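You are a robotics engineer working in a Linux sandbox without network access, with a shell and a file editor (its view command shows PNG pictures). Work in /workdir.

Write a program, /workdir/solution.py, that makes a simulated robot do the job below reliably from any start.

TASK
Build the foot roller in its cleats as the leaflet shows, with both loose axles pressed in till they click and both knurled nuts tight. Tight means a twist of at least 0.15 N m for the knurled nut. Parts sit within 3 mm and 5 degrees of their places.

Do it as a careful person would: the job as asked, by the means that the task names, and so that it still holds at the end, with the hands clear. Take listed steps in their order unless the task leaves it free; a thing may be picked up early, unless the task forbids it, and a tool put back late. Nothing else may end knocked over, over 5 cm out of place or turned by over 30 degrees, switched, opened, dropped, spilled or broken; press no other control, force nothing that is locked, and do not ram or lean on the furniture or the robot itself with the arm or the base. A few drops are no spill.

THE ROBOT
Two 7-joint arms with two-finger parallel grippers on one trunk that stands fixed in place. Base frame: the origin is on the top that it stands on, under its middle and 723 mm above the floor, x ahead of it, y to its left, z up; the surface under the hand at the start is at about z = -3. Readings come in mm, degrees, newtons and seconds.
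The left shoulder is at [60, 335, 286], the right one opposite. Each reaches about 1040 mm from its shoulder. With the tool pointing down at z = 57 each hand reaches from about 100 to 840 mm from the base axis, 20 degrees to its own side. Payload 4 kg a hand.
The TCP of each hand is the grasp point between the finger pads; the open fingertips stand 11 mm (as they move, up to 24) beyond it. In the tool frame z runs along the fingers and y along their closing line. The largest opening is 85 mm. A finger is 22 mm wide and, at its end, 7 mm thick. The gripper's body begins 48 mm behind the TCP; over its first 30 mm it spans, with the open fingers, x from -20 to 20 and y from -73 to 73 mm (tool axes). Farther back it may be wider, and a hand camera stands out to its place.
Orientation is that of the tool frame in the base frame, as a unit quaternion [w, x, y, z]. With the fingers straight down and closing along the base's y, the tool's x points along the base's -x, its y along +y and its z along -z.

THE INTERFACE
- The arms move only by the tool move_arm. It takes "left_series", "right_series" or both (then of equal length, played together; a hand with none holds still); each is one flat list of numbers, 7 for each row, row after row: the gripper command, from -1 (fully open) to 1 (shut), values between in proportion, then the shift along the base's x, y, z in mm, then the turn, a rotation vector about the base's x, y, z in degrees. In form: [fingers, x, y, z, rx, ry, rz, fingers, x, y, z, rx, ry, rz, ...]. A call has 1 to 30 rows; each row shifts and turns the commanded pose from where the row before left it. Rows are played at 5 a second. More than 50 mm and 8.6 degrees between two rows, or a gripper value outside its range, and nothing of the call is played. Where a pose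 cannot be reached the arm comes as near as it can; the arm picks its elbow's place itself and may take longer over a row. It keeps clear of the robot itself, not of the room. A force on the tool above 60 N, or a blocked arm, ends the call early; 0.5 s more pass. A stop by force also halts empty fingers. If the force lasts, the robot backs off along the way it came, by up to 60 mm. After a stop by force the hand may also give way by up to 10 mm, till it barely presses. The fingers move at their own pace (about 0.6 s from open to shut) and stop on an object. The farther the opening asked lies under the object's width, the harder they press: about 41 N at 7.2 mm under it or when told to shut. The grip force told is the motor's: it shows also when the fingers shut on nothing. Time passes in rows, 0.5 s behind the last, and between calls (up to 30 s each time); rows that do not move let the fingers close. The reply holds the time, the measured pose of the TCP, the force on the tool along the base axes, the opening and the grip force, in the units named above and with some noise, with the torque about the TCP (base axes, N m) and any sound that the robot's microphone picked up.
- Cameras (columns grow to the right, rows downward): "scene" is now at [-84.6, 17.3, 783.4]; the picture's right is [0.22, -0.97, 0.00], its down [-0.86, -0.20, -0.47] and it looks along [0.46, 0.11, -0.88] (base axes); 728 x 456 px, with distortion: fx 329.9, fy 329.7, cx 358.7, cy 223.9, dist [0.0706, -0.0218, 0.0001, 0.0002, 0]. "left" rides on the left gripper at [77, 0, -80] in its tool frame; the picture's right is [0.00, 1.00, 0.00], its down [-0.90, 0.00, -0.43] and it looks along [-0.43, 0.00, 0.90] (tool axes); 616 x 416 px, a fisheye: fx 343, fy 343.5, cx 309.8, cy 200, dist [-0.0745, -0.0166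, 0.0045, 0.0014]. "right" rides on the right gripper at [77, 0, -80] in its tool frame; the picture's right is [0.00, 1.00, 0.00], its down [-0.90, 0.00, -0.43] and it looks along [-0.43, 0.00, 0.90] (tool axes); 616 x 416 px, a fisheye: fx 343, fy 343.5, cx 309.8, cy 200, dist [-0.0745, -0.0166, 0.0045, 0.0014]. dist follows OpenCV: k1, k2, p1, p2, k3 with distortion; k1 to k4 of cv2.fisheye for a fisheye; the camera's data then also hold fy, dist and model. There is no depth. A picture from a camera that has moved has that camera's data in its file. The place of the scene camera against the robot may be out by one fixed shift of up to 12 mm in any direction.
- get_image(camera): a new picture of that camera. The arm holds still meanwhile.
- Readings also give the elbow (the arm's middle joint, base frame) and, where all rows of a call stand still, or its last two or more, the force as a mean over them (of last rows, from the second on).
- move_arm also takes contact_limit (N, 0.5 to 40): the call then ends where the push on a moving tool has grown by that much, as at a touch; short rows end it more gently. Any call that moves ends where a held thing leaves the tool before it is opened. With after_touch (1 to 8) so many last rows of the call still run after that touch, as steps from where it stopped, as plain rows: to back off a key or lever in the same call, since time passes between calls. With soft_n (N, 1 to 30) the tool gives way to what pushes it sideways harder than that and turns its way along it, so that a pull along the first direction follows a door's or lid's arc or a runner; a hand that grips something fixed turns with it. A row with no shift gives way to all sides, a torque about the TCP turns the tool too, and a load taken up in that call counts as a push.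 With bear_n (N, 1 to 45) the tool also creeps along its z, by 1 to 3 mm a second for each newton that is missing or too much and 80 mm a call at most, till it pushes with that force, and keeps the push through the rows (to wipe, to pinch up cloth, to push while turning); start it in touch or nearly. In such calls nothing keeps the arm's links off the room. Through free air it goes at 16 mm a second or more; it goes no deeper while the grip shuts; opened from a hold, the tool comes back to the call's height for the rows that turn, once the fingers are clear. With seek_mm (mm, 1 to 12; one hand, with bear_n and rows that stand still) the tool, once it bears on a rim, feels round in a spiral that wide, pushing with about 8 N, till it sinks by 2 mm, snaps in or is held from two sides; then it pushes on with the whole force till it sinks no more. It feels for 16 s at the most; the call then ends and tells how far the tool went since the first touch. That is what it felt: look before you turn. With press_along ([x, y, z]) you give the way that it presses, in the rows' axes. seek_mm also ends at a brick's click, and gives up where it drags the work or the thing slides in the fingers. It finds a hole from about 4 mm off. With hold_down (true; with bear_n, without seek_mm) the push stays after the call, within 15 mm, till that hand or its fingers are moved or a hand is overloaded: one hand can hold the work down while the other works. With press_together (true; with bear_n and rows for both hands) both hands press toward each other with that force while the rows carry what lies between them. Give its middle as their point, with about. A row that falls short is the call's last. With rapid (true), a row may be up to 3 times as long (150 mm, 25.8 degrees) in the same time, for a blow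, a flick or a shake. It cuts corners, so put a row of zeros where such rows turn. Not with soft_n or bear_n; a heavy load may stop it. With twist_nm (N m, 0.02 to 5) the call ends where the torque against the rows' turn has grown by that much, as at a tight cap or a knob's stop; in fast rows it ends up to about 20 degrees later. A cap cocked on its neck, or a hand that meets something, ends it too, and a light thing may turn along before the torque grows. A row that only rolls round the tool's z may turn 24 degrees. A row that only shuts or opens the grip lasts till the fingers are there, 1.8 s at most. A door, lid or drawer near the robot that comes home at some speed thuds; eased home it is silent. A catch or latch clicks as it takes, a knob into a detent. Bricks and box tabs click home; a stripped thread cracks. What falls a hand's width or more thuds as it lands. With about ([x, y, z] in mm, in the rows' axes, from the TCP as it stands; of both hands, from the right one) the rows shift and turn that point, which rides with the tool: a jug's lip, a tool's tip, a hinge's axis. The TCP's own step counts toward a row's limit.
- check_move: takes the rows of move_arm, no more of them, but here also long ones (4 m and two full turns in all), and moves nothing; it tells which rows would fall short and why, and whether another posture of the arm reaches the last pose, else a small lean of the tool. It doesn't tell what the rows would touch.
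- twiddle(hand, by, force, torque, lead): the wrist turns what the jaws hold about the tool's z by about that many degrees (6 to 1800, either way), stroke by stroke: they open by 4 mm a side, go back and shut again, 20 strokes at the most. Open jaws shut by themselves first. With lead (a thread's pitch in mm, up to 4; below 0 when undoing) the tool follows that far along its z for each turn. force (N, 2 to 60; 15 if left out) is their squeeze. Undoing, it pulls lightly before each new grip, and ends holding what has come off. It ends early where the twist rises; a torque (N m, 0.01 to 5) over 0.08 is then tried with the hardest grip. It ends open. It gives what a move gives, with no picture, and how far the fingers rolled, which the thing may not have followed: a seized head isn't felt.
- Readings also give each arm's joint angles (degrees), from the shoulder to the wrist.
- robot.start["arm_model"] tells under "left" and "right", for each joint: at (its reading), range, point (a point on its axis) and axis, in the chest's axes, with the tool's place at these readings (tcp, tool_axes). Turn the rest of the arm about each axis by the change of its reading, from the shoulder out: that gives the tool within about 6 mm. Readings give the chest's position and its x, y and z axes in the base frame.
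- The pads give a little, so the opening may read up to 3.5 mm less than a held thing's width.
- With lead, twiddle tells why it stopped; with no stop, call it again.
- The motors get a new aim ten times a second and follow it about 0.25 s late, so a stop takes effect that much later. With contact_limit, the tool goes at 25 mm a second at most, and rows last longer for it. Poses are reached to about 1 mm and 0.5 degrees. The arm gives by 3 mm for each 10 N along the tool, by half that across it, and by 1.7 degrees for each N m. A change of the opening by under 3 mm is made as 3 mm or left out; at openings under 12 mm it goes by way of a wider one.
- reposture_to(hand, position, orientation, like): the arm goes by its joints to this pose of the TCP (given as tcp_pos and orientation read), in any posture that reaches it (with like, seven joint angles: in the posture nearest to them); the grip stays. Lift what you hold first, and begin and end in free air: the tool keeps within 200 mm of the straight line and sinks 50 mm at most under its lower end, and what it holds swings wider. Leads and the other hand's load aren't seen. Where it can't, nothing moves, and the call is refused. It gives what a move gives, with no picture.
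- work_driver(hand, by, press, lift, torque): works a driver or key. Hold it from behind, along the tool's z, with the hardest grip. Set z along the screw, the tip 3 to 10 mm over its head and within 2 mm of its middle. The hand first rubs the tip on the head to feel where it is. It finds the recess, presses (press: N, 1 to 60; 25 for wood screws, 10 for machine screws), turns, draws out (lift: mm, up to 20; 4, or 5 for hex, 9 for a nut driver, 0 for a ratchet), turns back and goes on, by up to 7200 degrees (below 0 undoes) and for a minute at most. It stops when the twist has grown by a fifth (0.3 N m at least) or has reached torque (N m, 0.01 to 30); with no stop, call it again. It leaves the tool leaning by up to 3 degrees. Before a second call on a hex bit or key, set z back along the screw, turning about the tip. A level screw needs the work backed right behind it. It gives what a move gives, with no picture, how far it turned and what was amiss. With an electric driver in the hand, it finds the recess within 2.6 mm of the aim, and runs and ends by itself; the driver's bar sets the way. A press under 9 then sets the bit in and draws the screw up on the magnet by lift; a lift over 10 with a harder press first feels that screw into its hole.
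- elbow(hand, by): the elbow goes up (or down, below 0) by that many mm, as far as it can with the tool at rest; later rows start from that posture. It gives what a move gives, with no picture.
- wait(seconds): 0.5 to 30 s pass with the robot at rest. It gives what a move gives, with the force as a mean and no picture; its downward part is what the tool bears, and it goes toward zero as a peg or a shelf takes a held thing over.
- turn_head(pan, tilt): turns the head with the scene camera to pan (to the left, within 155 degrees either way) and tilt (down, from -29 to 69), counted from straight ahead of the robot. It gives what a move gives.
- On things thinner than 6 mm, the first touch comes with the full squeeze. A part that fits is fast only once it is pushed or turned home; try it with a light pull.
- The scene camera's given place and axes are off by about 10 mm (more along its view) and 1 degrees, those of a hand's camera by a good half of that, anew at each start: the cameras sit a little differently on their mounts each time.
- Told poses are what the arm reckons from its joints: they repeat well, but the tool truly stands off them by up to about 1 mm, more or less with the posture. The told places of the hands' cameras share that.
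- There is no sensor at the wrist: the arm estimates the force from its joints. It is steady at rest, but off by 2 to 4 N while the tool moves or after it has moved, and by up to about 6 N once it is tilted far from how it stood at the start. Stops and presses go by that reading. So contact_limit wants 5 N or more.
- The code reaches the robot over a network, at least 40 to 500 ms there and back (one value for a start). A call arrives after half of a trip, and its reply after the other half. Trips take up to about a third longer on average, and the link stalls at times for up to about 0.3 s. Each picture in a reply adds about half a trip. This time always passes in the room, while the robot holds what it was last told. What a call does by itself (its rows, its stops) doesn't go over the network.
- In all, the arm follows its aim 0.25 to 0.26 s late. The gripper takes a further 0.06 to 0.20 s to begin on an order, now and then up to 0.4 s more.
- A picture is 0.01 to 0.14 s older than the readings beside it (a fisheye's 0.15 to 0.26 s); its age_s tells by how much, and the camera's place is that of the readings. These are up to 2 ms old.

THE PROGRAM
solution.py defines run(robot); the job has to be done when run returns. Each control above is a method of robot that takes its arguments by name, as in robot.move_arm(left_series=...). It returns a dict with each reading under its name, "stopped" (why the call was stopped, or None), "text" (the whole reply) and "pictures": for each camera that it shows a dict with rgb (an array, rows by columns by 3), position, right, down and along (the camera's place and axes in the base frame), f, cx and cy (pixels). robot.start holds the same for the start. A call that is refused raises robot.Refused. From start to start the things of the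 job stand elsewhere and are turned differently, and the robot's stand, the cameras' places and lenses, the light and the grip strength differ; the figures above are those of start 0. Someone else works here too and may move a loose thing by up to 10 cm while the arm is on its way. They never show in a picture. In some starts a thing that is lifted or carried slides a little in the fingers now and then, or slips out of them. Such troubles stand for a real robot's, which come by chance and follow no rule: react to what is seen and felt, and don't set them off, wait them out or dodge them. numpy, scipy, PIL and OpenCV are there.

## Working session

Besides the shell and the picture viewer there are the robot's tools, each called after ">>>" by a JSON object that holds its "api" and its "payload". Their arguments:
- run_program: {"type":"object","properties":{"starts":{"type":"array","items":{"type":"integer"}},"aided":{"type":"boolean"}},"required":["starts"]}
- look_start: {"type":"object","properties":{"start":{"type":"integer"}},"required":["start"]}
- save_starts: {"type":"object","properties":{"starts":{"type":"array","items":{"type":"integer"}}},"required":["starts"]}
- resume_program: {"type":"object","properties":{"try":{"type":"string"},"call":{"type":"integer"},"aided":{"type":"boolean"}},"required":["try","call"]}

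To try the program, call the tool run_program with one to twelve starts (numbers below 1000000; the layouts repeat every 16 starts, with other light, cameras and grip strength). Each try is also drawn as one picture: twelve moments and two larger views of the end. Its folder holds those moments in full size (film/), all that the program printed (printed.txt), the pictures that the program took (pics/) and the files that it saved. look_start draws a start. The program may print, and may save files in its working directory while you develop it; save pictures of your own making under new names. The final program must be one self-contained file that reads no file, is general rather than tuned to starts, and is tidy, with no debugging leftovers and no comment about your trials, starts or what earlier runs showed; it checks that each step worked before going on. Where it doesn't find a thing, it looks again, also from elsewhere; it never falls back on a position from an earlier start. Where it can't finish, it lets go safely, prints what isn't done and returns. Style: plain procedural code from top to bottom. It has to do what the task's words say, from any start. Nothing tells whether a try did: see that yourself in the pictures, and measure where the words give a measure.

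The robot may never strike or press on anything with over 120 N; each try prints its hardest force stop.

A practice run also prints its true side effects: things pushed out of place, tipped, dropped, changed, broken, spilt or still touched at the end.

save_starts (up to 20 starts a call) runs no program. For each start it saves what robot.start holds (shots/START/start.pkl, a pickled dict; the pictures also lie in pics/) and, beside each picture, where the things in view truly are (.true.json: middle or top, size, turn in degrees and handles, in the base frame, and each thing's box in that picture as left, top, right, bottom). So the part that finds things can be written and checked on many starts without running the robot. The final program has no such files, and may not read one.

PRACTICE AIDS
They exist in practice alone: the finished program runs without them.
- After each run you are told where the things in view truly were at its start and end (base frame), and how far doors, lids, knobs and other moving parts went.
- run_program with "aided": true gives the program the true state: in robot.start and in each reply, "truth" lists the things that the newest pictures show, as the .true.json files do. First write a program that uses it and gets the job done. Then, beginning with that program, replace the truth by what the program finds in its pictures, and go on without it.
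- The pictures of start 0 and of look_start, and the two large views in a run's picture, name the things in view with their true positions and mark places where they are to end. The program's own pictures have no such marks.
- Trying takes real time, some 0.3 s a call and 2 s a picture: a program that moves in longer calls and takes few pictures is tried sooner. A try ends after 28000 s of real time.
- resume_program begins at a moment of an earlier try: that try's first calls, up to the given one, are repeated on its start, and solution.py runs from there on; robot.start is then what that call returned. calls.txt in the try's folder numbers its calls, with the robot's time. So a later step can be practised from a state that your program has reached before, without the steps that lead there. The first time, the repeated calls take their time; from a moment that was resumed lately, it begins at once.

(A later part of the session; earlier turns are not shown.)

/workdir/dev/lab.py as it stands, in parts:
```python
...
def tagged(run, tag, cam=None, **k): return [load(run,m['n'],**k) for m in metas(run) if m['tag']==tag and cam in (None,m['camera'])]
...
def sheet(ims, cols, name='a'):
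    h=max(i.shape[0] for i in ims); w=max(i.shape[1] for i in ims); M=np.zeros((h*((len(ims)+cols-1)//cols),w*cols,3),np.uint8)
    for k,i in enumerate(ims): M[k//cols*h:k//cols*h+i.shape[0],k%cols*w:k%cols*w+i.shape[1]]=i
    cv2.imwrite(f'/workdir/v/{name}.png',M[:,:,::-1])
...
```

```bash
cd /workdir && cat src/30_motion.py
```

```text
# ------------------------------------------------------------------ room to move

def box(centre, axes, half):
    return Record(centre=np.asarray(centre, float), axes=axes, half=np.asarray(half, float))


def cylinder(centre, axis, radius, height):
    """Like a box, but half holds two numbers: the radius and half the height."""
    return box(centre, np.column_stack([*across(axis), axis]), [radius, height / 2])


def post(foot, radius, height):
    return cylinder(np.asarray(foot) + UP * height / 2, UP, radius, height)


def distance(solid, points):
    """How far the points lie outside a box or cylinder; below 0 inside it."""
    local = np.abs(to_frame(solid, points))
    if len(solid.half) == 2:
        local = np.stack([length(local[..., :2]), local[..., 2]], axis=-1)
    beyond = local - solid.half
    return length(np.maximum(beyond, 0)) + np.minimum(beyond.max(axis=-1), 0)


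def gap(balls, solids):
    """The least room between balls (rows of x, y, z, radius) and solids."""
    return min((np.min(distance(s, balls[:, :3]) - balls[:, 3]) for s in solids), default=1e3)


def fingertips(opening):
    """How far the fingertips stand beyond the TCP; they swing on links of 57 mm."""
    return np.sqrt(57**2 - (opening / 2 - 5.5) ** 2) - 32.7


def finger_balls(pose, opening):
    """Balls that fill out the fingers as they go from this opening to 10 mm less."""
    inner, tip = opening / 2, fingertips(max(opening - 10, 0))
    outline = [(inner + 3.5, tip - 3, 3.5, 8), (inner + 6.5, tip - 11, 6.5, 6),
               (inner + 6.5, tip - 20, 6.5, 6), (inner + 6.5, tip - 30, 6.5, 6),
               (inner + 8, tip - 46, 8, 8), (inner + 22, tip - 49, 9, 8),
               (inner / 2 + 46, -48, 10, 8), (64, -72, 10, 9), (25, -60, 14, 8)]
    balls = np.array([(x * wide, side * y, z, radius) for y, z, radius, wide in outline
                      for x in (-1, 0, 1) for side in (-1, 1)])
    return np.column_stack([from_frame(pose, balls[:, :3]), balls[:, 3]])


def body_balls(pose):
    """Balls that fill out the gripper's body, its camera and the wrist behind them."""
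    balls = np.array([(0, 0, -72, 25), (0, 0, -105, 40), (0, 0, -140, 40), (-42, 0, -95, 21),
                      (-42, 0, -118, 21), (84, 0, -100, 23), (55, 0, -112, 12),
                      (60, 25, -155, 32), (60, -25, -155, 32), (0, 0, -185, 44),
                      (0, 0, -230, 44), (0, 0, -270, 48)], float)
    return np.column_stack([from_frame(pose, balls[:, :3]), balls[:, 3]])


def shoulder(hand):
    return np.array([60.0, 330.0 * SIDE[hand], 285.8])


def arm_pose(hand, joints):
    """The tool's pose at these joint angles, with balls that fill out upper arm and forearm."""
    side = SIDE[hand]
    axes = about_z(-side * joints[0]) @ about_y(joints[1])
    elbow = shoulder(hand) + UPPER_ARM * axes[:, 2]
    axes = axes @ about_z(side * joints[2]) @ about_y(joints[3])
    wrist = elbow + FOREARM * axes[:, 2]
    axes = axes @ about_z(side * joints[4]) @ about_y(joints[5]) @ about_z(side * joints[6] + 180)
    line = np.vstack([np.linspace(shoulder(hand), elbow, 8)[2:], np.linspace(elbow, wrist, 6)])
    return Record(centre=wrist + HAND * axes[:, 2], axes=axes,
                  balls=np.column_stack([line, np.full(len(line), 56.0)]))


def posture(hand, pose):
    """Joint angles that reach the pose with the elbow on top, clear of their limits, or None."""
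    reach = pose.centre - HAND * pose.axes[:, 2] - shoulder(hand)
    cosine = (reach @ reach - UPPER_ARM**2 - FOREARM**2) / (2 * UPPER_ARM * FOREARM)
    bend = np.degrees(np.arccos(np.clip(cosine, -1, 1)))
    if not 18 < bend < 141 or length(reach[:2]) < 110 or abs(heading(reach)) > 110:
        return None
    lean = angle_between(reach, UP) - heading([UPPER_ARM + FOREARM * cosine,
                                               FOREARM * np.sqrt(1 - cosine**2)])
    rest = (about_z(heading(reach)) @ about_y(lean + bend)).T @ pose.axes @ about_z(180)
    swivel = wrap(heading(rest[:, 2]), 180)
    rest = about_z(-swivel) @ rest
    nod = heading([rest[2, 2], rest[0, 2]])
    roll = heading((about_y(-nod) @ rest)[:, 0])
    if abs(nod) > 112 or abs(roll) > 165 or (abs(nod) < 14 and abs(swivel) > 12):
        return None
    side = SIDE[hand]
    return np.array([-side * heading(reach), lean, 0, bend, side * swivel, nod, side * roll])


def surroundings(hand):
    """The walls round the table, the leaflet, the head's column and the other arm."""
    mat = job.mat
    deep, wide = mat.half
    solids = [box(from_frame(mat, [0, side * (wide + 305), 0]), mat.axes, [2000, 100, 2000])
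              for side in (-1, 1)]
    solids.append(box(from_frame(mat, [deep + 310, 0, 0]), mat.axes, [100, 2000, 2000]))
    solids += [job.leaflet, post([15, 0, 0], 65, 850), post(shoulder(OTHER[hand]) * [1, 1, 0], 52, 400)]
    other = arm_pose(OTHER[hand], job.now[OTHER[hand] + "_joint angles"])
    line = [*other.balls[[0, 5, 11], :3], other.centre + 25 * other.axes[:, 2]]
    for start, end, radius in zip(line, line[1:], (56, 56, 90)):
        solids.append(cylinder((start + end) / 2, unit(end - start), radius, length(end - start) + 50))
    return solids


def arm_room(hand, joints, around):
    """The least room that arm and gripper's body have to the surroundings."""
    pose = arm_pose(hand, joints)
    body = body_balls(pose)
    return min(gap(np.vstack([pose.balls, body]), around),
               gap(body, [post(shoulder(hand) * [1, 1, 0], 52, 340)]))


def hand_room(hand, pose, opening, solids):
    """The least room that the gripper, and what it carries, has to the solids."""
    balls = [finger_balls(pose, opening), body_balls(pose)]
    load = job.load[hand]
    if load is not None:
        balls.append(np.column_stack([from_frame(pose, load[:, :3]), load[:, 3]]))
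    return gap(np.vstack(balls), solids)


def obstacles(but=None):
    """The table, the mat and all that stands on them."""
    mat = job.mat
    solids = [box([400, 0, job.table - 100], np.eye(3), [3000, 3000, 100]),
              box(mat.centre - 50 * UP, mat.axes, [*mat.half, 50]), job.leaflet]
    solids += [post(shoulder(hand) * [1, 1, 0], 50, 340) for hand in SIDE]
    return solids + job.fixed + [part for part in job.parts if part is not but]


# ------------------------------------------------------------------ moving

def tool(hand):
    w, x, y, z = job.now[hand + "_orientation"]
    return Record(centre=np.array(job.now[hand + "_tcp_pos"], float),
                  axes=Rotation.from_quat([x, y, z, w]).as_matrix())


def shifted(pose, by):
    return Record(centre=pose.centre + by, axes=pose.axes)


def at_height(pose, z):
    return shifted(pose, UP * (z - pose.centre[2]))


def note(reply):
    job.now = reply
    log(reply)  # DEV
    return reply


def move(hand, goal, step=45.0, rest=0, **options):
    """Goes straight to the goal, easing in and out. Returns why it stopped early, or None."""
    start = job.aim[hand]
    shift, turn = goal.centre - start.centre, turn_vector(goal.axes @ start.axes.T)
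    need = max(length(shift) / step, length(turn) / 8.0)
    shares = np.ones(max(int(np.ceil(need)), 1))
    if need > 0.4 and step > 10:
        shares = np.array([0.4, *np.ones(max(int(np.ceil(need - 1.2)), 0)), 0.6, 0.2])
    grip = 1 - 2 * job.opening[hand] / FULL_OPENING
    rows = [[grip, *(share * shift), *(share * turn)] for share in [*shares / shares.sum(), *[0] * rest]]
    for first in range(0, len(rows), 30):
        series = [float(number) for row in rows[first:first + 30] for number in row]
        stopped = note(job.robot.move_arm(**{hand + "_series": series}, **options))["stopped"]
        if stopped:
            break
    job.aim[hand] = tool(hand) if stopped or "bear_n" in options else goal
    return stopped


def go(hand, goal, step=45.0):
    """A straight move through free air."""
    stopped = move(hand, goal, step)
    if stopped or length(tool(hand).centre - goal.centre) > 6:
        job.aim[hand] = tool(hand)
        raise Trouble(f"the {hand} hand did not get where it was sent ({stopped or 'out of reach'})")


def set_fingers(hand, opening):
    job.opening[hand] = min(opening, FULL_OPENING)
    move(hand, job.aim[hand], rest=1)
    return job.now[hand + "_grip_width"]


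def swing(hand, pose, joints):
    """Goes by the joints to the pose, in the given posture."""
    x, y, z, w = (float(q) for q in Rotation.from_matrix(pose.axes).as_quat())
    try:
        stopped = note(job.robot.reposture_to(hand=hand, position=[float(c) for c in pose.centre],
                                              orientation=[w, x, y, z],
                                              like=[float(q) for q in joints]))["stopped"]
    except job.robot.Refused as refusal:
        raise Trouble(f"the {hand} arm cannot swing there ({refusal})") from None
    job.aim[hand] = tool(hand) if stopped else pose
    if stopped:
        raise Trouble(f"the {hand} arm was stopped ({stopped})")


def swing_is_clear(hand, start, end):
    """Whether arm, hand and load keep their distance on the way between two postures."""
    around, solids = surroundings(hand), obstacles()
    count = int(np.abs(end - start) @ [1, 1, 1, 1, 0.5, 0.5, 0.2] / 4) + 3
    for share in np.linspace(0, 1, count)[1:]:
        joints = start + share * (end - start)
        margin = 8 + 15 * np.sin(np.pi * share)
        if (arm_room(hand, joints, around) < 5
                or hand_room(hand, arm_pose(hand, joints), job.opening[hand], solids + around) < margin):
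            return False
    return True


def line_is_clear(hand, start, end, margin):
    """Whether the arm can follow a straight line, with this much room round hand and load."""
    around, solids = surroundings(hand), obstacles()
    shift, turn = end.centre - start.centre, turn_vector(end.axes @ start.axes.T)
    before = None
    for share in np.linspace(0, 1, int(length(shift) / 18 + length(turn) / 8) + 2)[1:]:
        pose = Record(centre=start.centre + share * shift, axes=turn_matrix(share * turn) @ start.axes)
        joints = posture(hand, pose)
        if (joints is None or (before is not None and np.abs(joints - before).max() > 45)
                or arm_room(hand, joints, around) < 5
                or hand_room(hand, pose, job.opening[hand], solids + around) < margin):
            return False
        before = joints
    return True


def stations(hand):
    """Postures that an arm may pass through, lowest first. In the last it is out of the way."""
    side = SIDE[hand]
    roll = np.clip(job.now[hand + "_joint angles"][6], -120, 120)
    return [np.array([inward - side * job.mat.yaw, lean, 0, bend, 0, nod, roll])
            for inward, lean, bend, nod in ((20, 0, 103, 77), (45, 8, 92, 80), (15, -2, 88, 94),
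                                            (12, -3, 55, 70))]


def swing_to(hand, goal, joints):
    """Swings to the goal, by way of a station if need be. False if no way is clear."""
    start = np.array(job.now[hand + "_joint angles"], float)
    if swing_is_clear(hand, start, joints):
        swing(hand, goal, joints)
        return True
    for station in stations(hand):
        for roll in (start[6] / 2 + joints[6] / 2, start[6], joints[6]):
            station[6] = roll
            if swing_is_clear(hand, start, station) and swing_is_clear(hand, station, joints):
                swing(hand, arm_pose(hand, station), station)
                swing(hand, goal, joints)
                return True
    return False


def rise(hand, z):
    """Lifts the hand straight up toward the height z, as far as it can go."""
    start = job.aim[hand]
    for height in np.arange(z, start.centre[2] + 10, -30):
        if line_is_clear(hand, start, at_height(start, height), -2):
            return go(hand, at_height(start, height))


def park(hand):
    """Puts the arm up out of the other's way."""
    if job.parked[hand]:
        return
    joints = stations(hand)[-1]
    if not swing_to(hand, arm_pose(hand, joints), joints):
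        rise(hand, 360)
        if not swing_to(hand, arm_pose(hand, joints), joints):
            raise Trouble(f"the {hand} arm has no clear way up")
    job.parked[hand] = True


def can_stand(hand, pose, opening, margin=10):
    """Whether the hand can be at this pose, once the other arm is out of the way."""
    joints = posture(hand, pose)
    around = surroundings(hand)[:-3] + [post(shoulder(OTHER[hand]), 60, 470)]
    return (joints is not None and arm_room(hand, joints, around) > 10
            and hand_room(hand, pose, opening, obstacles() + around) > margin)


def travel(hand, goal, alone=True):
    """Takes the hand through free air to the goal, straight or by the joints, over what is in the way."""
    if alone:
        park(OTHER[hand])
    job.parked[hand] = False
    joints = posture(hand, goal)
    if joints is None:
        raise Trouble(f"the {hand} hand cannot reach there")
    start, now = job.aim[hand], np.array(job.now[hand + "_joint angles"])
    if (np.abs(joints - now)[[1, 3, 4, 5, 6]].max() < 35 and abs(now[2]) < 25
            and length(goal.centre - start.centre) < 220 and line_is_clear(hand, start, goal, 9)):
        return go(hand, goal)
    for height in (0, 250, 330, 400):
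        rise(hand, height)
        over = at_height(goal, max(height, goal.centre[2]))
        while over.centre[2] > goal.centre[2] and not (posture(hand, over) is not None
                                                       and line_is_clear(hand, over, goal, 4)):
            over = at_height(goal, max(over.centre[2] - 30, goal.centre[2]))
        if swing_to(hand, over, posture(hand, over)):
            return go(hand, goal) if over.centre[2] > goal.centre[2] else None
    raise Trouble(f"the {hand} hand has no clear way there")


def look(camera):
    """A new picture, with a hand camera's pose set right once its mount is known."""
    view = make_view(job.robot.get_image(camera=camera)["pictures"][camera])
    view.camera = camera
    if camera in SIDE:
        view.opening = job.now[camera + "_grip_width"]
        view.tool = tool(camera)
    keep(view)  # DEV
    return remounted(view, job.mount[camera]) if camera in job.mount else view


def remounted(view, mount):
    """The view with its camera shifted (mount[:3]) and turned (mount[3:]) in its own axes."""
    return Record(**{**vars(view), "centre": from_frame(view, mount[:3]),
                     "axes": view.axes @ turn_matrix(mount[3:])})


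def camera_pose(place, yaw, pitch):
    """The tool's pose that has the hand camera at this place."""
    axes = tool_axes(yaw, pitch)
    return Record(centre=place - axes @ CAMERA_PLACE, axes=axes)


def look_from(hand, poses):
    """A picture from the first of the poses that the hand can get to, or None."""
    for pose in poses:
        if can_stand(hand, pose, job.opening[hand], 15):
            try:
                travel(hand, pose)
            except Trouble:
                continue
            move(hand, pose)
            return look(hand)
    return None
```

```bash
cd /workdir && cat src/40_mat.py src/45_calib.py
```

```text
# ------------------------------------------------------------------ the mat and the cleats

def find_mat(view):
    """The green mat as a rectangle: x away from the robot, y along its length."""
    cells = grid(np.arange(90, 760, 3.0), np.arange(-750, 900, 3.0), 10)
    pixels = project(view, cells)
    bright = sample(view.green, pixels)
    lit = (bright > 0.4 * np.median(bright)) & (sample(view.warmth, pixels) < 0.25)
    green = ndimage.median_filter(sample(view.greenness, pixels), 5)
    low, high = np.percentile(green[lit], [45, 92])
    labels, _ = ndimage.label(ndimage.binary_opening(lit & (green > (low + high) / 2), None, 3))
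    sizes = np.bincount(labels.ravel(), labels.ravel() > 0)
    mask = sizes[labels] > 0.1 * sizes.max()
    if high - low < 0.06 or mask.sum() < 1000:
        return None
    centre, (width, depth), angle = cv2.minAreaRect(cells[mask][:, :2].astype(np.float32))
    if width < depth:
        width, depth, angle = depth, width, angle + 90
    if not (740 < width < 930 and 260 < depth < 390):
        return None
    yaw = wrap(angle + 90, 180)
    return Record(centre=np.array([*centre, 10.0]), axes=about_z(yaw), yaw=yaw,
                  half=np.array([depth, width]) / 2)


def find_cleats(view, mat):
    """The middle of the dark cheek that has a pale cleat along either side."""
    cells = from_frame(mat, grid(np.arange(-200, 200, 2.0), np.arange(-420, 420, 2.0), 14))
    pixels = project(view, cells)
    warm = np.clip(sample(view.warmth, pixels) / 0.3, 0, 1)
    green = sample(view.green, pixels)
    pale = np.clip(green / np.median(green), 0, 1.3)
    cheek = ndimage.uniform_filter(warm, (112, 15))
    middle = ndimage.uniform_filter(pale, (64, 15))
    strip = ndimage.maximum_filter(ndimage.uniform_filter(warm * pale, (64, 3)), (1, 4))
    score = cheek**4 * (np.minimum(np.roll(strip, 14, 1), np.roll(strip, -14, 1)) - middle)
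    row, column = np.unravel_index(np.argmax(score), score.shape)
    if score[row, column] < 0.04:
        return None
    along = largest_patch(ndimage.uniform_filter(warm, (3, 19))[:, column] > 0.65)
    return cells[along, column].mean(axis=0)


def steepest(view, image, starts, ends):
    """On each line between two points, the pixel where the image rises fastest, and by how much."""
    first, last = project(view, starts), project(view, ends)
    shares = np.linspace(0, 1, 41)
    pixels = first[:, None] + shares[None, :, None] * (last - first)[:, None]
    spacing = np.mean(length(last - first)) / 40
    rise_per_pixel = ndimage.gaussian_filter1d(sample(image, pixels), 0.6 / spacing, axis=1, order=1,
                                               mode="nearest") / spacing
    lines, best = np.arange(len(pixels)), np.argmax(rise_per_pixel, axis=1)
    return pixels[lines, best], rise_per_pixel[lines, best]


def hole_middle(view, centre, radius):
    """The pixel in the middle of a dark hole in a level face, or None if there is no round hole."""
    spokes = ring(UP, 28)
    for reach in (3.0, 2.0, 2.0):
        rim, rises = steepest(view, view.red, centre + (radius - reach) * spokes,
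                              centre + (radius + reach) * spokes)
        points = on_level(view, rim, centre[2])
        centre = centre + 2 * (points - centre).mean(axis=0)
    radii = length(points - centre)
    is_round = np.std(radii) < 0.4 and abs(np.mean(radii) - radius) < 1.2
    if is_round and np.percentile(rises, 10) > 1.5 and in_sight(view, rim).all():
        return project(view, centre)
    return None


def base_holes(view, middle):
    """The pixels of the near and the far hole of the cheek in the cleats, or None."""
    frame = Record(centre=middle, axes=job.mat.axes)
    cells = from_frame(frame, grid(np.arange(-75, 75.5), np.arange(-48, 48.5)))
    shade = np.log(sample(view.red, project(view, cells)) + 1)
    around = [ndimage.shift(shade, 9 * spoke[:2], order=0, mode="nearest") for spoke in ring(UP, 10)]
    score = np.min(around, axis=0) - ndimage.gaussian_filter(shade, 2.5)
    pair = ndimage.maximum_filter(score, 5)
    pair = np.minimum(pair[:-50], pair[50:])
    row, column = np.unravel_index(np.argmax(pair), pair.shape)
    pixels = []
    for first in (row, row + 50):
        window = np.s_[max(first - 4, 0):first + 5, max(column - 4, 0):column + 5]
        pixels.append(hole_middle(view, cells[window].reshape(-1, 3)[np.argmax(score[window])], 5.9))
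    return None if any(pixel is None for pixel in pixels) else np.array(pixels)


def fit_mount(sights, middle):
    """The camera's mount and the two holes that agree best with all sights (view, pixels)."""
    def misses(p):
        holes = p[[[6, 7, 10], [8, 9, 10]]]
        rows = [(project(remounted(view, p[:6]), holes) - pixels).ravel() for view, pixels in sights]
        return np.concatenate([p[:3] / 6, p[3:6] / 0.6, np.concatenate(rows) / 0.3])

    fit = least_squares(misses, [0] * 6 + [*middle[:2], *middle])
    fit = least_squares(misses, fit.x, loss="cauchy", f_scale=2)
    p = fit.x
    say("mount", p[:6], "holes", p[6:], "worst", 0.3 * np.abs(fit.fun[6:]).reshape(-1, 4).max(axis=1), "pitch", length(p[8:10] - p[6:8]), "yaw", heading(p[8:10] - p[6:8]))  # DEV
    return Record(mount=p[:6], near=p[[6, 7, 10]], far=p[[8, 9, 10]],
                  misses=0.3 * np.abs(fit.fun[6:]).reshape(-1, 4).max(axis=1),
                  doubt=np.sqrt(np.diag(np.linalg.inv(fit.jac.T @ fit.jac)))[:3].max())


def measure_mat(views):
    """Sets the mat's four edges where the hand cameras see them."""
    mat = job.mat
    limits = np.array([-mat.half, mat.half])
    for axis, end in ((0, 0), (0, 1), (1, 0), (1, 1)):
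        line = np.zeros((40, 3))
        line[:, axis], line[:, 1 - axis] = limits[end, axis], np.linspace(*0.8 * limits[:, 1 - axis], 40)
        line, out, found = from_frame(mat, line), (2 * end - 1) * mat.axes[:, axis], []
        for view in views:
            points = line[in_sight(view, project(view, line + 40 * out))
                          & in_sight(view, project(view, line - 40 * out))]
            if len(points) and (view.centre - line[0]) @ out < 30:
                for reach in (40, 6):
                    pixels, _ = steepest(view, cv2.GaussianBlur(view.greenness, (0, 0), 1.5),
                                         points + reach * out, points - reach * out)
                    points = on_level(view, pixels, mat.centre[2])
                found += list(to_frame(mat, points)[:, axis])
        if found:
            limits[end, axis] = np.median(found)
    mat.centre, mat.half = from_frame(mat, [*limits.mean(axis=0), 0]), (limits[1] - limits[0]) / 2


def leaflet_space(mat, margin):
    """The room that the leaflet takes, leaning back behind the middle of the mat."""
    return box(from_frame(mat, [mat.half[0] + 205, 0, 62]), mat.axes @ about_y(30),
               np.array([110, 215, 160]) + margin)
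```

```bash
cd /workdir && cat src/50_parts.py dev/run_collect.py dev/devtools.py dev/lab.py
```

```text
# ------------------------------------------------------------------ finding the parts

def make_part(kind, centre, axis=UP):
    """A part of this job's size. Its axis runs along its bore; a cheek's along its length."""
    size = np.array(SIZES[kind]) * job.scale
    part = (box(centre, about_z(heading(axis)), size / 2) if kind == "cheek"
            else cylinder(centre, unit(axis), size[0] / 2, size[1]))
    part.kind, part.failures = kind, 0
    return part


def outline(view, solid):
    """Points round the solid's outline as the view has it, and the way out from each."""
    if len(solid.half) == 2:
        local = np.vstack([solid.half[0] * ring(UP, 30) + end * solid.half[1] * UP for end in (-1, 1)])
    else:
        local = solid.half * [(x, y, z) for x in (-1, 1) for y in (-1, 1) for z in (-1, 1)]
    corners = from_frame(solid, local)
    sight, toward = unit(solid.centre - view.centre), corners - view.centre
    flat = toward @ np.column_stack(across(sight)) / (toward @ sight)[:, None]
    loop = corners[cv2.convexHull(flat.astype(np.float32), returnPoints=False).ravel()]
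    sides = np.roll(loop, -1, axis=0) - loop
    ends = np.cumsum(length(sides))
    at = np.arange(0.5, ends[-1], np.sqrt(ends[-1]) / 4.5)
    side = np.searchsorted(ends, at)
    points = loop[side] + sides[side] - unit(sides[side]) * (ends[side] - at)[:, None]
    out = unit(np.cross(sides[side], points - view.centre))
    return points, out * np.sign(np.sum(out * (points - solid.centre), axis=1))[:, None]


def bore_rims(view, part):
    """Points round the mouths of the part's bores that face the view, and the way in from each."""
    normal = part.axes[:, 2] * np.sign(part.axes[:, 2] @ (view.centre - part.centre))
    places = ROW * job.scale if part.kind == "cheek" else [0.0]
    spokes = np.tile(ring(normal, 20), (len(places), 1))
    mouths = part.centre + part.half[-1] * normal + np.outer(np.repeat(places, 20), part.axes[:, 0])
    points = mouths + BORES[part.kind] / 2 * job.scale * spokes
    inward = unit(np.cross(np.cross(normal, spokes), points - view.centre))
    facing = unit(view.centre - mouths) @ normal > 0.5
    return points[facing], (inward * -np.sign(np.sum(inward * spokes, axis=1))[:, None])[facing]


def edges(view, points, ways, reach, onto_ground):
    """How far along each way the wood or brass ends; NaN where no such edge is seen."""
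    steps = np.arange(-reach - 3, reach + 3, 0.25)
    pixels = project(view, points[:, None] + steps[:, None] * ways[:, None])
    per_pixel = 1 / np.mean(length(pixels[:, 1] - pixels[:, 0]))
    fall = -ndimage.gaussian_filter1d(sample(view.tint, pixels), 0.7 * per_pixel, axis=1, order=1)
    fall *= per_pixel * (np.abs(steps) <= reach) * in_sight(view, pixels)
    if onto_ground:
        warmth = sample(view.warmth, pixels)
        inner, outer = (np.roll(warmth, int(round(by * per_pixel)), axis=1) for by in (2, -2.5))
        fall *= (inner > outer + 0.12) & (outer < 0.1 + 0.12 * inner)
    offsets = np.where(fall.max(axis=1) > 1.5, steps[np.argmax(fall, axis=1)], np.nan)
    return offsets, in_sight(view, pixels[:, len(steps) // 2])


def fit_part(part, views, reaches=(5, 3, 2, 2), play=(20, 20, 20, 30, 30, 30)):
    """The part moved onto its edges in the views, by about play (shift, turn) at the most.

    The result's "match" is the share of its edges in sight that the pictures bear out.
    """
    fitted = Record(**vars(part))
    give = np.array([*play[:3], *np.radians(play[3:]), 0.5])
    total = np.zeros(7)
    fitted.match = 0.0
    for reach in reaches:
        rows, offsets = [], []
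        for view in views:
            traces = [(*outline(view, fitted), True)]
            if part.kind in BORES and reach <= 3:
                traces.append((*bore_rims(view, fitted), False))
            for points, ways, onto_ground in traces:
                if len(points):
                    found, seen = edges(view, points, ways, reach, onto_ground)
                    offsets.append(found[seen])
                    rows.append(np.column_stack([ways, np.cross(points - fitted.centre, ways),
                                                 np.ones(len(ways))])[seen])
        rows, offsets = np.vstack(rows), np.concatenate(offsets)
        expected, found = len(offsets), ~np.isnan(offsets)
        if found.sum() < 12:
            fitted.match = 0.0
            break
        rows, offsets, step = rows[found], offsets[found], np.zeros(7)
        for tolerance in reach * np.array([1, 0.5, 0.3]):
            weighted = rows.T / (1 + ((offsets - rows @ step) / tolerance) ** 2)
            step = np.linalg.solve(weighted @ rows + np.diag(give**-2), weighted @ offsets - total / give**2)
        total[:6] += step[:6]
        fitted.centre = fitted.centre + step[:3]
        fitted.axes = turn_matrix(np.degrees(step[3:6])) @ fitted.axes
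        fitted.match = np.sum(np.abs(offsets - rows @ step) < 0.7) / expected * (abs(step[6]) < 1.2)
        fitted.grow = step[6]  # DEV
    return fitted


def ground_level(points):
    """The height of the table, the mat or the cheek in the cleats under the points."""
    level = np.full(np.shape(points)[:-1], job.table)
    for solid, top in ((job.mat, job.mat.centre[2]), (job.base, job.base.centre[2] + job.base.half[2])):
        level[(np.abs(to_frame(solid, points)[..., :2]) < solid.half[:2]).all(axis=-1)] = top
    return level


def occupied(views, cells):
    """Which cells look like wood or brass in nearly all the views that show them."""
    seen, warm = np.zeros((2, *cells.shape[:-1]))
    for view in views:
        pixels = project(view, cells)
        shown = in_sight(view, pixels) & (unit(view.centre - cells)[..., 2] > 0.6)
        seen += shown
        warm[shown] += sample(view.warmth, pixels[shown]) > 0.16
    return (warm >= 2) & (warm > 0.79 * seen) & (distance(job.leaflet, cells) > 0)


def views_of(views, point, count=5):
    """The nearest views that show the point with some room round it."""
    near = point + 22 * ring(UP, 6)
    showing = [view for view in views if in_sight(view, project(view, near)).all()]
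    return sorted(showing, key=lambda view: length(view.centre - point))[:count]


def hue(views, point):
    """How yellow (above 0) or red the thing at the point is, against the bare table."""
    hues = []
    for view in views:
        spokes = ring(unit(point - view.centre), 12)
        own = project(view, point + np.vstack([5 * spokes, 9 * spokes]))
        near = point + np.vstack([radius * ring(UP, 16) for radius in (35, 50)])
        bare = sample(view.warmth, project(view, near)) < 0.15
        if bare.any():
            ground = sample(view.greenness, project(view, near)) - 0.12 * (ground_level(near) > job.table)
            hues.append(np.median((sample(view.greenness, own) - np.median(ground[bare]))
                                  / np.maximum(sample(view.warmth, own), 0.2)))
    return np.median(hues) if hues else 0.0


def round_part_at(views, point):
    """The roller or nut that best explains the views at this place, however it lies."""
    views = views_of(views, point)
    if len(views) < 2:
        return None
    tried = []
    axes = [UP, *unit(UP + ring(UP, 4)), *ring(UP, 8)[:4]]
    for kind in ["fluted"] if hue(views, point) < 0 else ["grooved", "nut"]:
        for axis in axes:
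            part = make_part(kind, point, axis)
            part.centre = point + UP * (part.half[1] - 7)
            tried.append(fit_part(part, views, (8, 6, 5, 4, 3, 2)))
            if tried[-1].match > 0.8:
                return tried[-1]
    return max(tried, key=lambda part: part.match)


def open_end(views, nut):
    """The way that the nut's hole faces, from which of its ends is dark in the middle; or None."""
    votes = []
    for view in views_of(views, nut.centre, 8):
        facing = unit(view.centre - nut.centre) @ nut.axes[:, 2]
        normal = nut.axes[:, 2] * np.sign(facing)
        face = nut.centre + nut.half[1] * normal
        if unit(view.centre - face) @ normal > 0.4:
            middle, rim = (sample(view.green, project(view, face + radius * ring(normal, 12)))
                           for radius in (2.2, 8))
            shade = np.percentile(middle, 25) / np.median(rim)
            votes.append(facing * np.clip((0.8 - shade) / 0.15, -1, 2))
    nut.votes = np.array(votes)  # DEV
    return nut.axes[:, 2] * np.sign(sum(votes)) if abs(sum(votes)) > 0.55 else None


def long_part_in(views, cells, mask, kind):
    """The cheek, or an axle, that lies flat within the mask; or None."""
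    span, width = np.sort(SIZES[kind])[::-1][:2] * job.scale
    offsets = grid(np.arange(-120, 121, CELL), np.arange(-120, 121, CELL))
    best = (0.6, None, None)
    for yaw in range(0, 180, 3):
        along, aside = np.abs(offsets @ about_z(yaw)).transpose(2, 0, 1)[:2]
        inside = (along < span / 2) & (aside < width / 2 - 1)
        beside = (along < span / 2 + 14) & (aside < width / 2 + 14) & ~inside
        shape = (inside / inside.sum() - 0.4 * beside / beside.sum()).astype(np.float32)
        score = cv2.filter2D(mask.astype(np.float32), -1, shape, borderType=cv2.BORDER_CONSTANT)
        if score.max() > best[0]:
            best = (score.max(), cells[score > score.max() - 1e-4][0], yaw + job.mat.yaw)
    _, centre, yaw = best
    if centre is None or len(views_of(views, centre)) < 2:
        return None
    part = fit_part(make_part(kind, centre, about_z(yaw)[:, 0]), views_of(views, centre), (8, 6, 4, 3, 2))
    return part if part.match > 0.35 else None


def peaks(cells, mask, least):
    """The middles of the mask's round patches that are at least so far from its border."""
    depth = ndimage.gaussian_filter(ndimage.distance_transform_edt(mask), 1) * CELL
    found = []
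    while depth.max() > least and len(found) < 40:
        found.append(cells.reshape(-1, 3)[np.argmax(depth)])
        depth[length(cells[..., :2] - found[-1][:2]) < depth.max() + 11] = 0
    return found


def clear_of(solids, cells, margin):
    mask = np.ones(cells.shape[:-1], bool)
    for solid in solids:
        mask &= distance(solid, cells) > margin
    return mask


def find_parts(views, middle, half):
    """All loose parts within a rectangle that is set square to the mat."""
    cells = from_frame(Record(centre=middle, axes=job.mat.axes),
                       grid(np.arange(-half[0], half[0], CELL), np.arange(-half[1], half[1], CELL)))
    parts = []
    cells[..., 2] = job.mat.centre[2] + SIZES["axle"][1] / 2 * job.scale
    for point in peaks(cells, occupied(views, cells) & clear_of(job.fixed, cells, 10), 2.2):
        if len(views_of(views, point)) >= 2:
            axle = fit_part(make_part("axle", point), views_of(views, point), (6, 4, 3, 2),
                            (10, 10, 0.3, 10, 10, 10))
            parts += [axle] if axle.match > 0.35 and clear_of(parts, axle.centre, 5) else []
    cells[..., 2] = ground_level(cells) + 7
    mask = ndimage.binary_closing(occupied(views, cells), iterations=4)
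    mask &= clear_of(job.fixed, cells, 3) & clear_of(parts, cells, 12)
    for kind in ("cheek", "axle"):
        part = long_part_in(views, cells, mask, kind)
        if part is not None:
            parts.append(part)
            mask &= distance(part, cells) > 4
    for point in peaks(cells, mask, 6.5):
        part = round_part_at(views, point)
        if part is not None: say("   seen", part.kind, part.centre, "match", part.match, "grow", part.grow, "hue", hue(views_of(views, point), point), "tilt", angle_between(np.abs(part.axes[:, 2]), UP))  # DEV
        if part is not None and part.match > 0.33 and clear_of(parts + job.fixed, part.centre, 6):
            part.opens = open_end(views, part) if part.kind == "nut" else None
            parts.append(part)
    return parts


def run(robot):
    vars(job).clear()
    job.robot, job.now = robot, robot.start
    job.aim = {h: tool(h) for h in SIDE}
    job.opening = dict.fromkeys(SIDE, FULL_OPENING); job.load = dict.fromkeys(SIDE); job.parked = dict.fromkeys(SIDE, False)
    job.mount = {}; job.parts = []; job.table = -3.0
    view = make_view(robot.start["pictures"]["scene"])
    mat = job.mat = find_mat(view); c = find_cleats(view, mat); job.c = c
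    job.leaflet = box(from_frame(mat, [mat.half[0] + 132, 0, 100]), mat.axes @ about_y(31), [30, 215, 165])
    job.fixed = [box(mat.centre, mat.axes, [*mat.half, 160])]
    say("mat", mat.centre, mat.yaw, c)
    for hand in ("right", "left"):
        side = SIDE[hand]
        _DEV.tag = "cal"
        az = heading(c - shoulder(hand))
        for dyaw, pitch in ((140, 0), (90, 25), (50, 0), (0, -20), (0, 20), (-50, 0), (-90, 25), (-140, 0)):
            axes = tool_axes(az + 180 - side * dyaw * np.sign(job.now[hand + "_joint angles"][6]) if False else az + 180 + dyaw * -side * -1, pitch)
            poses = [Record(centre=c - d * axes[:, 2], axes=axes) for d in (180, 200, 220, 250, 280)]
            v = look_from(hand, poses)
            say(hand, dyaw, pitch, v is not None and v.tool.centre, job.now[hand + "_joint angles"])
        _DEV.tag = "survey"
        for x, y in ((130, 70), (-60, 70), (-60, 240), (130, 240), (130, 410), (-60, 410)):
            poses = [camera_pose(from_frame(mat, [x + dx, side * y, z]), mat.yaw + 180, pitch) for dx in (0, 50, 100) for z in (380, 340) for pitch in (-12, 0, 12)]
            v = look_from(hand, poses)
            say(hand, x, y, v is not None and to_frame(mat, v.centre), job.now[hand + "_joint angles"])
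import pickle, time  # DEV
_DEV = Record(n=0, views=[], t=time.time())  # DEV
def log(r):  # DEV
    extra = {k: v for k, v in r.items() if not k.startswith(("left_", "right_", "chest", "head")) and "joints allow" not in k and k not in ("text", "clock", "pictures", "truth") and v}  # DEV
    if extra: say("      !", extra)  # DEV
def keep(v):  # DEV
    _DEV.n += 1; v.n = _DEV.n  # DEV
    pickle.dump({k: x for k, x in vars(v).items() if k in ("centre", "axes", "camera", "opening", "tool", "n")} | {"tag": getattr(_DEV, "tag", ""), "clock": job.now["clock"], "job": {k: x for k, x in vars(job).items() if k not in ("robot", "now")}}, open(f"v{_DEV.n:03d}.pkl", "wb"))  # DEV
def say(*a):  # DEV
    with np.printoptions(precision=2, suppress=True, linewidth=200): print(f"[{job.now['clock']:.0f} v{_DEV.n}]", *[round(float(x), 2) if isinstance(x, (float, np.floating)) else x for x in a], file=open('log.txt', 'a'))  # DEV
# offline access to the program's functions and to recorded tries
import glob, json, pickle, sys, os, time
for f in sorted(glob.glob('/workdir/src/*.py')): exec(compile(open(f).read(), f, 'exec'))
np.set_printoptions(precision=2, suppress=True, linewidth=200)
_DEV=Record(n=0)
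def say(*a): print(*[round(float(x), 2) if isinstance(x, (float, np.floating)) else x for x in a])
def rdir(run): return glob.glob(f'/workdir/runs/{run}')[0]
def metas(run): return [pickle.load(open(f,'rb')) for f in sorted(glob.glob(rdir(run)+'/v*.pkl'))]
def load(run, n, state=False, mount=True):
    d=rdir(run); pics=[p for p in sorted(glob.glob(d+'/pics/*.png'),key=lambda p:int(os.path.basename(p).split('_')[0])) if '/000_' not in p]
    m=pickle.load(open(f'{d}/v{n:03d}.pkl','rb')); p=json.load(open(pics[n-1][:-3]+'json')); p['rgb']=cv2.imread(pics[n-1])[:,:,::-1]
    v=make_view(p); v.rgb=p['rgb']
    for k in ('camera','opening','tool','n','tag'): setattr(v,k,m.get(k))
    if state: vars(job).update(m['job'])
    return remounted(v,job.mount[v.camera]) if mount and v.camera in getattr(job,'mount',{}) else v
def tagged(run, tag, cam=None, **k): return [load(run,m['n'],**k) for m in metas(run) if m['tag']==tag and cam in (None,m['camera'])]
def truth(start):
    seen={}
    if not os.path.exists(f'/workdir/shots/{start}'): start%=16
    for c in ('scene','left','right'):
        for t in json.load(open(f'/workdir/shots/{start}/pics/000_{c}.true.json'))['things']: seen[(t['name'],tuple(t['centre']))]=t
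    return list(seen.values())
def crop(v, P, half=50, size=250, marks=(), img=None):
    c=project(v,P) if len(P)==3 else np.array(P,float); k=size/(2*half)
    M=np.array([[k,0,size/2-k*c[0]],[0,k,size/2-k*c[1]]]); im=cv2.warpAffine(np.ascontiguousarray(v.rgb if img is None else img),M,(size,size),flags=cv2.INTER_CUBIC)
    for pts,col in marks:
        pts=np.asarray(pts)
        if not pts.size: continue
        pts=project(v,pts) if pts.shape[-1]==3 else pts
        for q in pts.reshape(-1,2): cv2.circle(im,tuple(int(round(x*8)) for x in M@[*q,1]),7,col,-1,cv2.LINE_AA,3)
    cv2.putText(im,str(getattr(v,'n','')),(2,12),0,0.45,(255,255,0),1)
    return im
def sheet(ims, cols, name='a'):
    h=max(i.shape[0] for i in ims); w=max(i.shape[1] for i in ims); M=np.zeros((h*((len(ims)+cols-1)//cols),w*cols,3),np.uint8)
    for k,i in enumerate(ims): M[k//cols*h:k//cols*h+i.shape[0],k%cols*w:k%cols*w+i.shape[1]]=i
    cv2.imwrite(f'/workdir/v/{name}.png',M[:,:,::-1])
def plane(v,o,a,b,ra,rb,res,step=10):
    B,A=np.meshgrid(np.arange(rb[0],rb[1],res),np.arange(ra[0],ra[1],res),indexing='ij')
    uv=project(v,np.array(o,float)+A[...,None]*np.array(a)+B[...,None]*np.array(b)).astype(np.float32)
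    im=cv2.remap(np.ascontiguousarray(v.rgb),uv[...,0],uv[...,1],cv2.INTER_CUBIC); g=im.copy()
    for t in range(-2000,2000,step):
        c=(255,0,0) if t==0 else (0,255,255); x=int(round((t-ra[0])/res)); y=int(round((t-rb[0])/res))
        cv2.line(g,(x,0),(x,5000),c,1); cv2.line(g,(0,y),(5000,y),c,1)
    return cv2.addWeighted(im,0.65,g,0.35,0)
def side(v,o,ra,rb,res,step=10): return plane(v,o,unit(np.cross(UP,v.centre-np.array(o))),-UP,ra,rb,res,step)
```

View /workdir/start0/pics/000_scene.png

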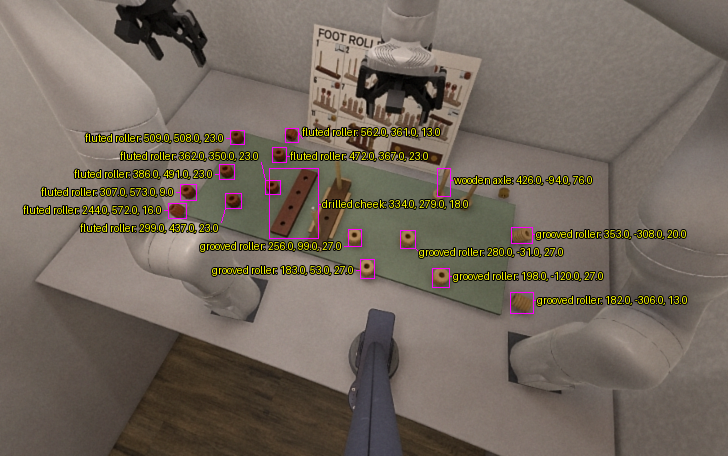

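```bash
cd /workdir && ls runs/006_start0 runs/006_start0/pics runs/006_start0/film | head -80; cat runs/006_start0/log.txt; head -c 1500 runs/006_start0/calls.txt
```

```text
runs/006_start0:
calls.txt
film
film.png
pics
printed.txt
solution.py
v001.pkl
v002.pkl
v003.pkl
v004.pkl
v005.pkl
v006.pkl
v007.pkl
v008.pkl
v009.pkl
v010.pkl
v011.pkl
v012.pkl
v013.pkl
v014.pkl
v015.pkl
v016.pkl
v017.pkl
v018.pkl
v019.pkl
v020.pkl
v021.pkl
v022.pkl
v023.pkl
v024.pkl
v025.pkl
v026.pkl

runs/006_start0/film:
00_0s.png
01_25s.png
02_33s.png
03_48s.png
04_68s.png
05_81s.png
06_86s.png
07_100s.png
08_113s.png
09_129s.png
10_137s.png
11_146s.png

runs/006_start0/pics:
000_left.json
000_left.png
000_right.json
000_right.png
000_scene.json
000_scene.png
005_right.json
005_right.png
010_right.json
010_right.png
013_right.json
013_right.png
018_right.json
018_right.png
023_right.json
023_right.png
028_right.json
028_right.png
032_right.json
032_right.png
035_right.json
035_right.png
039_right.json
039_right.png
042_right.json
042_right.png
046_right.json
046_right.png
049_right.json
049_right.png
055_left.json
1 3.2 s reposture_to
2 17.5 s reposture_to
3 18.3 s move_arm
4 18.4 s get_image
5 21.4 s reposture_to
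6 25.1 s reposture_to
7 26.6 s move_arm
8 26.6 s get_image
9 28.9 s move_arm
10 29.6 s move_arm
11 29.7 s get_image
12 32.7 s reposture_to
13 35.6 s reposture_to
14 36.4 s move_arm
15 36.4 s get_image
16 39.5 s reposture_to
17 42.9 s reposture_to
18 43.6 s move_arm
19 43.7 s get_image
20 47.6 s reposture_to
21 50.7 s reposture_to
22 51.5 s move_arm
23 51.5 s get_image
24 62.4 s reposture_to
25 63.2 s move_arm
26 63.2 s get_image
27 65.3 s move_arm
28 66.0 s move_arm
29 66.1 s get_image
30 68.0 s move_arm
31 68.7 s move_arm
32 68.8 s get_image
33 71.0 s move_arm
34 71.7 s move_arm
35 71.8 s get_image
36 73.6 s move_arm
37 74.4 s move_arm
38 74.4 s get_image
39 76.8 s reposture_to
40 77.6 s move_arm
41 77.6 s get_image
42 81.2 s reposture_to
43 84.8 s reposture_to
44 86.4 s move_arm
45 86.4 s get_image
46 89.7 s reposture_to
47 92.9 s reposture_to
48 93.6 s move_arm
49 93.7 s get_image
50 95.9 s move_arm
51 96.7 s move_arm
52 96.8 s get_image
53 100.2 s reposture_to
54 101.0 s move_arm
55 101.0 s get_image
56 104.1 s reposture_to
57 104.9 s move_arm
58 104.9 s get_image
59 107.0 s reposture_to
60 109.1 s reposture_to
61 109.8 s move_arm
62 109.9 s get_image
63 112.1 s move_arm
64 112.8 s move_arm
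65 112.9 s get_image
66 116.3 s reposture_to
67 119.6 s reposture_to
68 120.4 s move_arm
69 120.4 s get_image
70 129.1 s reposture_to
71 129.9 s move_arm
72 129.9 s get_image
73 131.9 cat: runs/006_start0/log.txt: No such file or directory
```

```bash
cd /workdir && cat /tmp/o.py; cat > /tmp/p.py <<'E'
exec(open('dev/lab.py').read())
vs=tagged('006_start0','survey',mount=False)
sheet([cv2.resize(np.ascontiguousarray(v.rgb),None,fx=0.75,fy=0.75) for v in vs],3)
print([v.n for v in vs])
E
python3 /tmp/p.py
```

```text
exec(open('dev/lab.py').read())
for r,st in (('006_start0',0),('006_start13',13)):
  F={}; say0=say; say=lambda *a:0
  for h in SIDE:
    S=[(v,base_holes(v,job.c)) for v in tagged(r,'cal',h,state=True)+tagged(r,'survey',h)]
    F[h]=f=fit_mount([s for s in S if s[1] is not None],job.c)
  job.mount={h:F[h].mount for h in F}; V=tagged(r,'survey'); T=truth(st)
  job.scale=length(f.far-f.near)/52
  job.base=make_part('cheek',(f.near+f.far)/2-UP*8*job.scale,f.far-f.near); m=job.mat
  m.centre=m.centre+job.base.centre-job.c; m.centre[2]=f.near[2]-16*job.scale; job.table=m.centre[2]-14*job.scale; m.axes=job.base.axes; m.yaw=heading(f.far-f.near)
  measure_mat(V); print(to_frame(job.base,m.centre)/job.scale,m.half/job.scale); job.leaflet=leaflet_space(m,3)
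  job.fixed=[box(job.base.centre,job.base.axes,job.base.half+[10,10,0])]+[post(from_frame(job.base,[x*job.scale,0,0]),6,142) for x in ROW[[0,3]]]
  t=time.time(); P=find_parts(V,m.centre,m.half+200); print(time.time()-t); say=say0
  for p in P:
    tt=min(T,key=lambda t:length(p.centre-t['centre']))
    say(p.kind,'m',p.match,p.grow,'tilt',round(angle_between(np.abs(p.axes[:,2]),UP)),tt['tilt'],(p.centre-tt['centre']).round(1) if length(p.centre-tt['centre'])<20 else p.centre,*([p.opens,p.votes] if p.kind=='nut' else []))
ims=[]
for s in range(16):
    pic=pickle.load(open(f'shots/{s}/start.pkl','rb'))['pictures']['scene']; v=make_view(pic); v.rgb=pic['rgb']; m=find_mat(v)
    ims.append(plane(v,from_frame(m,[m.half[0],0,-13]),m.axes[:,1],m.axes[:,0],(-320,320),(-20,100),1.0,100))
sheet(ims,2)
[7, 8, 9, 10, 11, 12, 21, 22, 23, 24, 25, 26]
```

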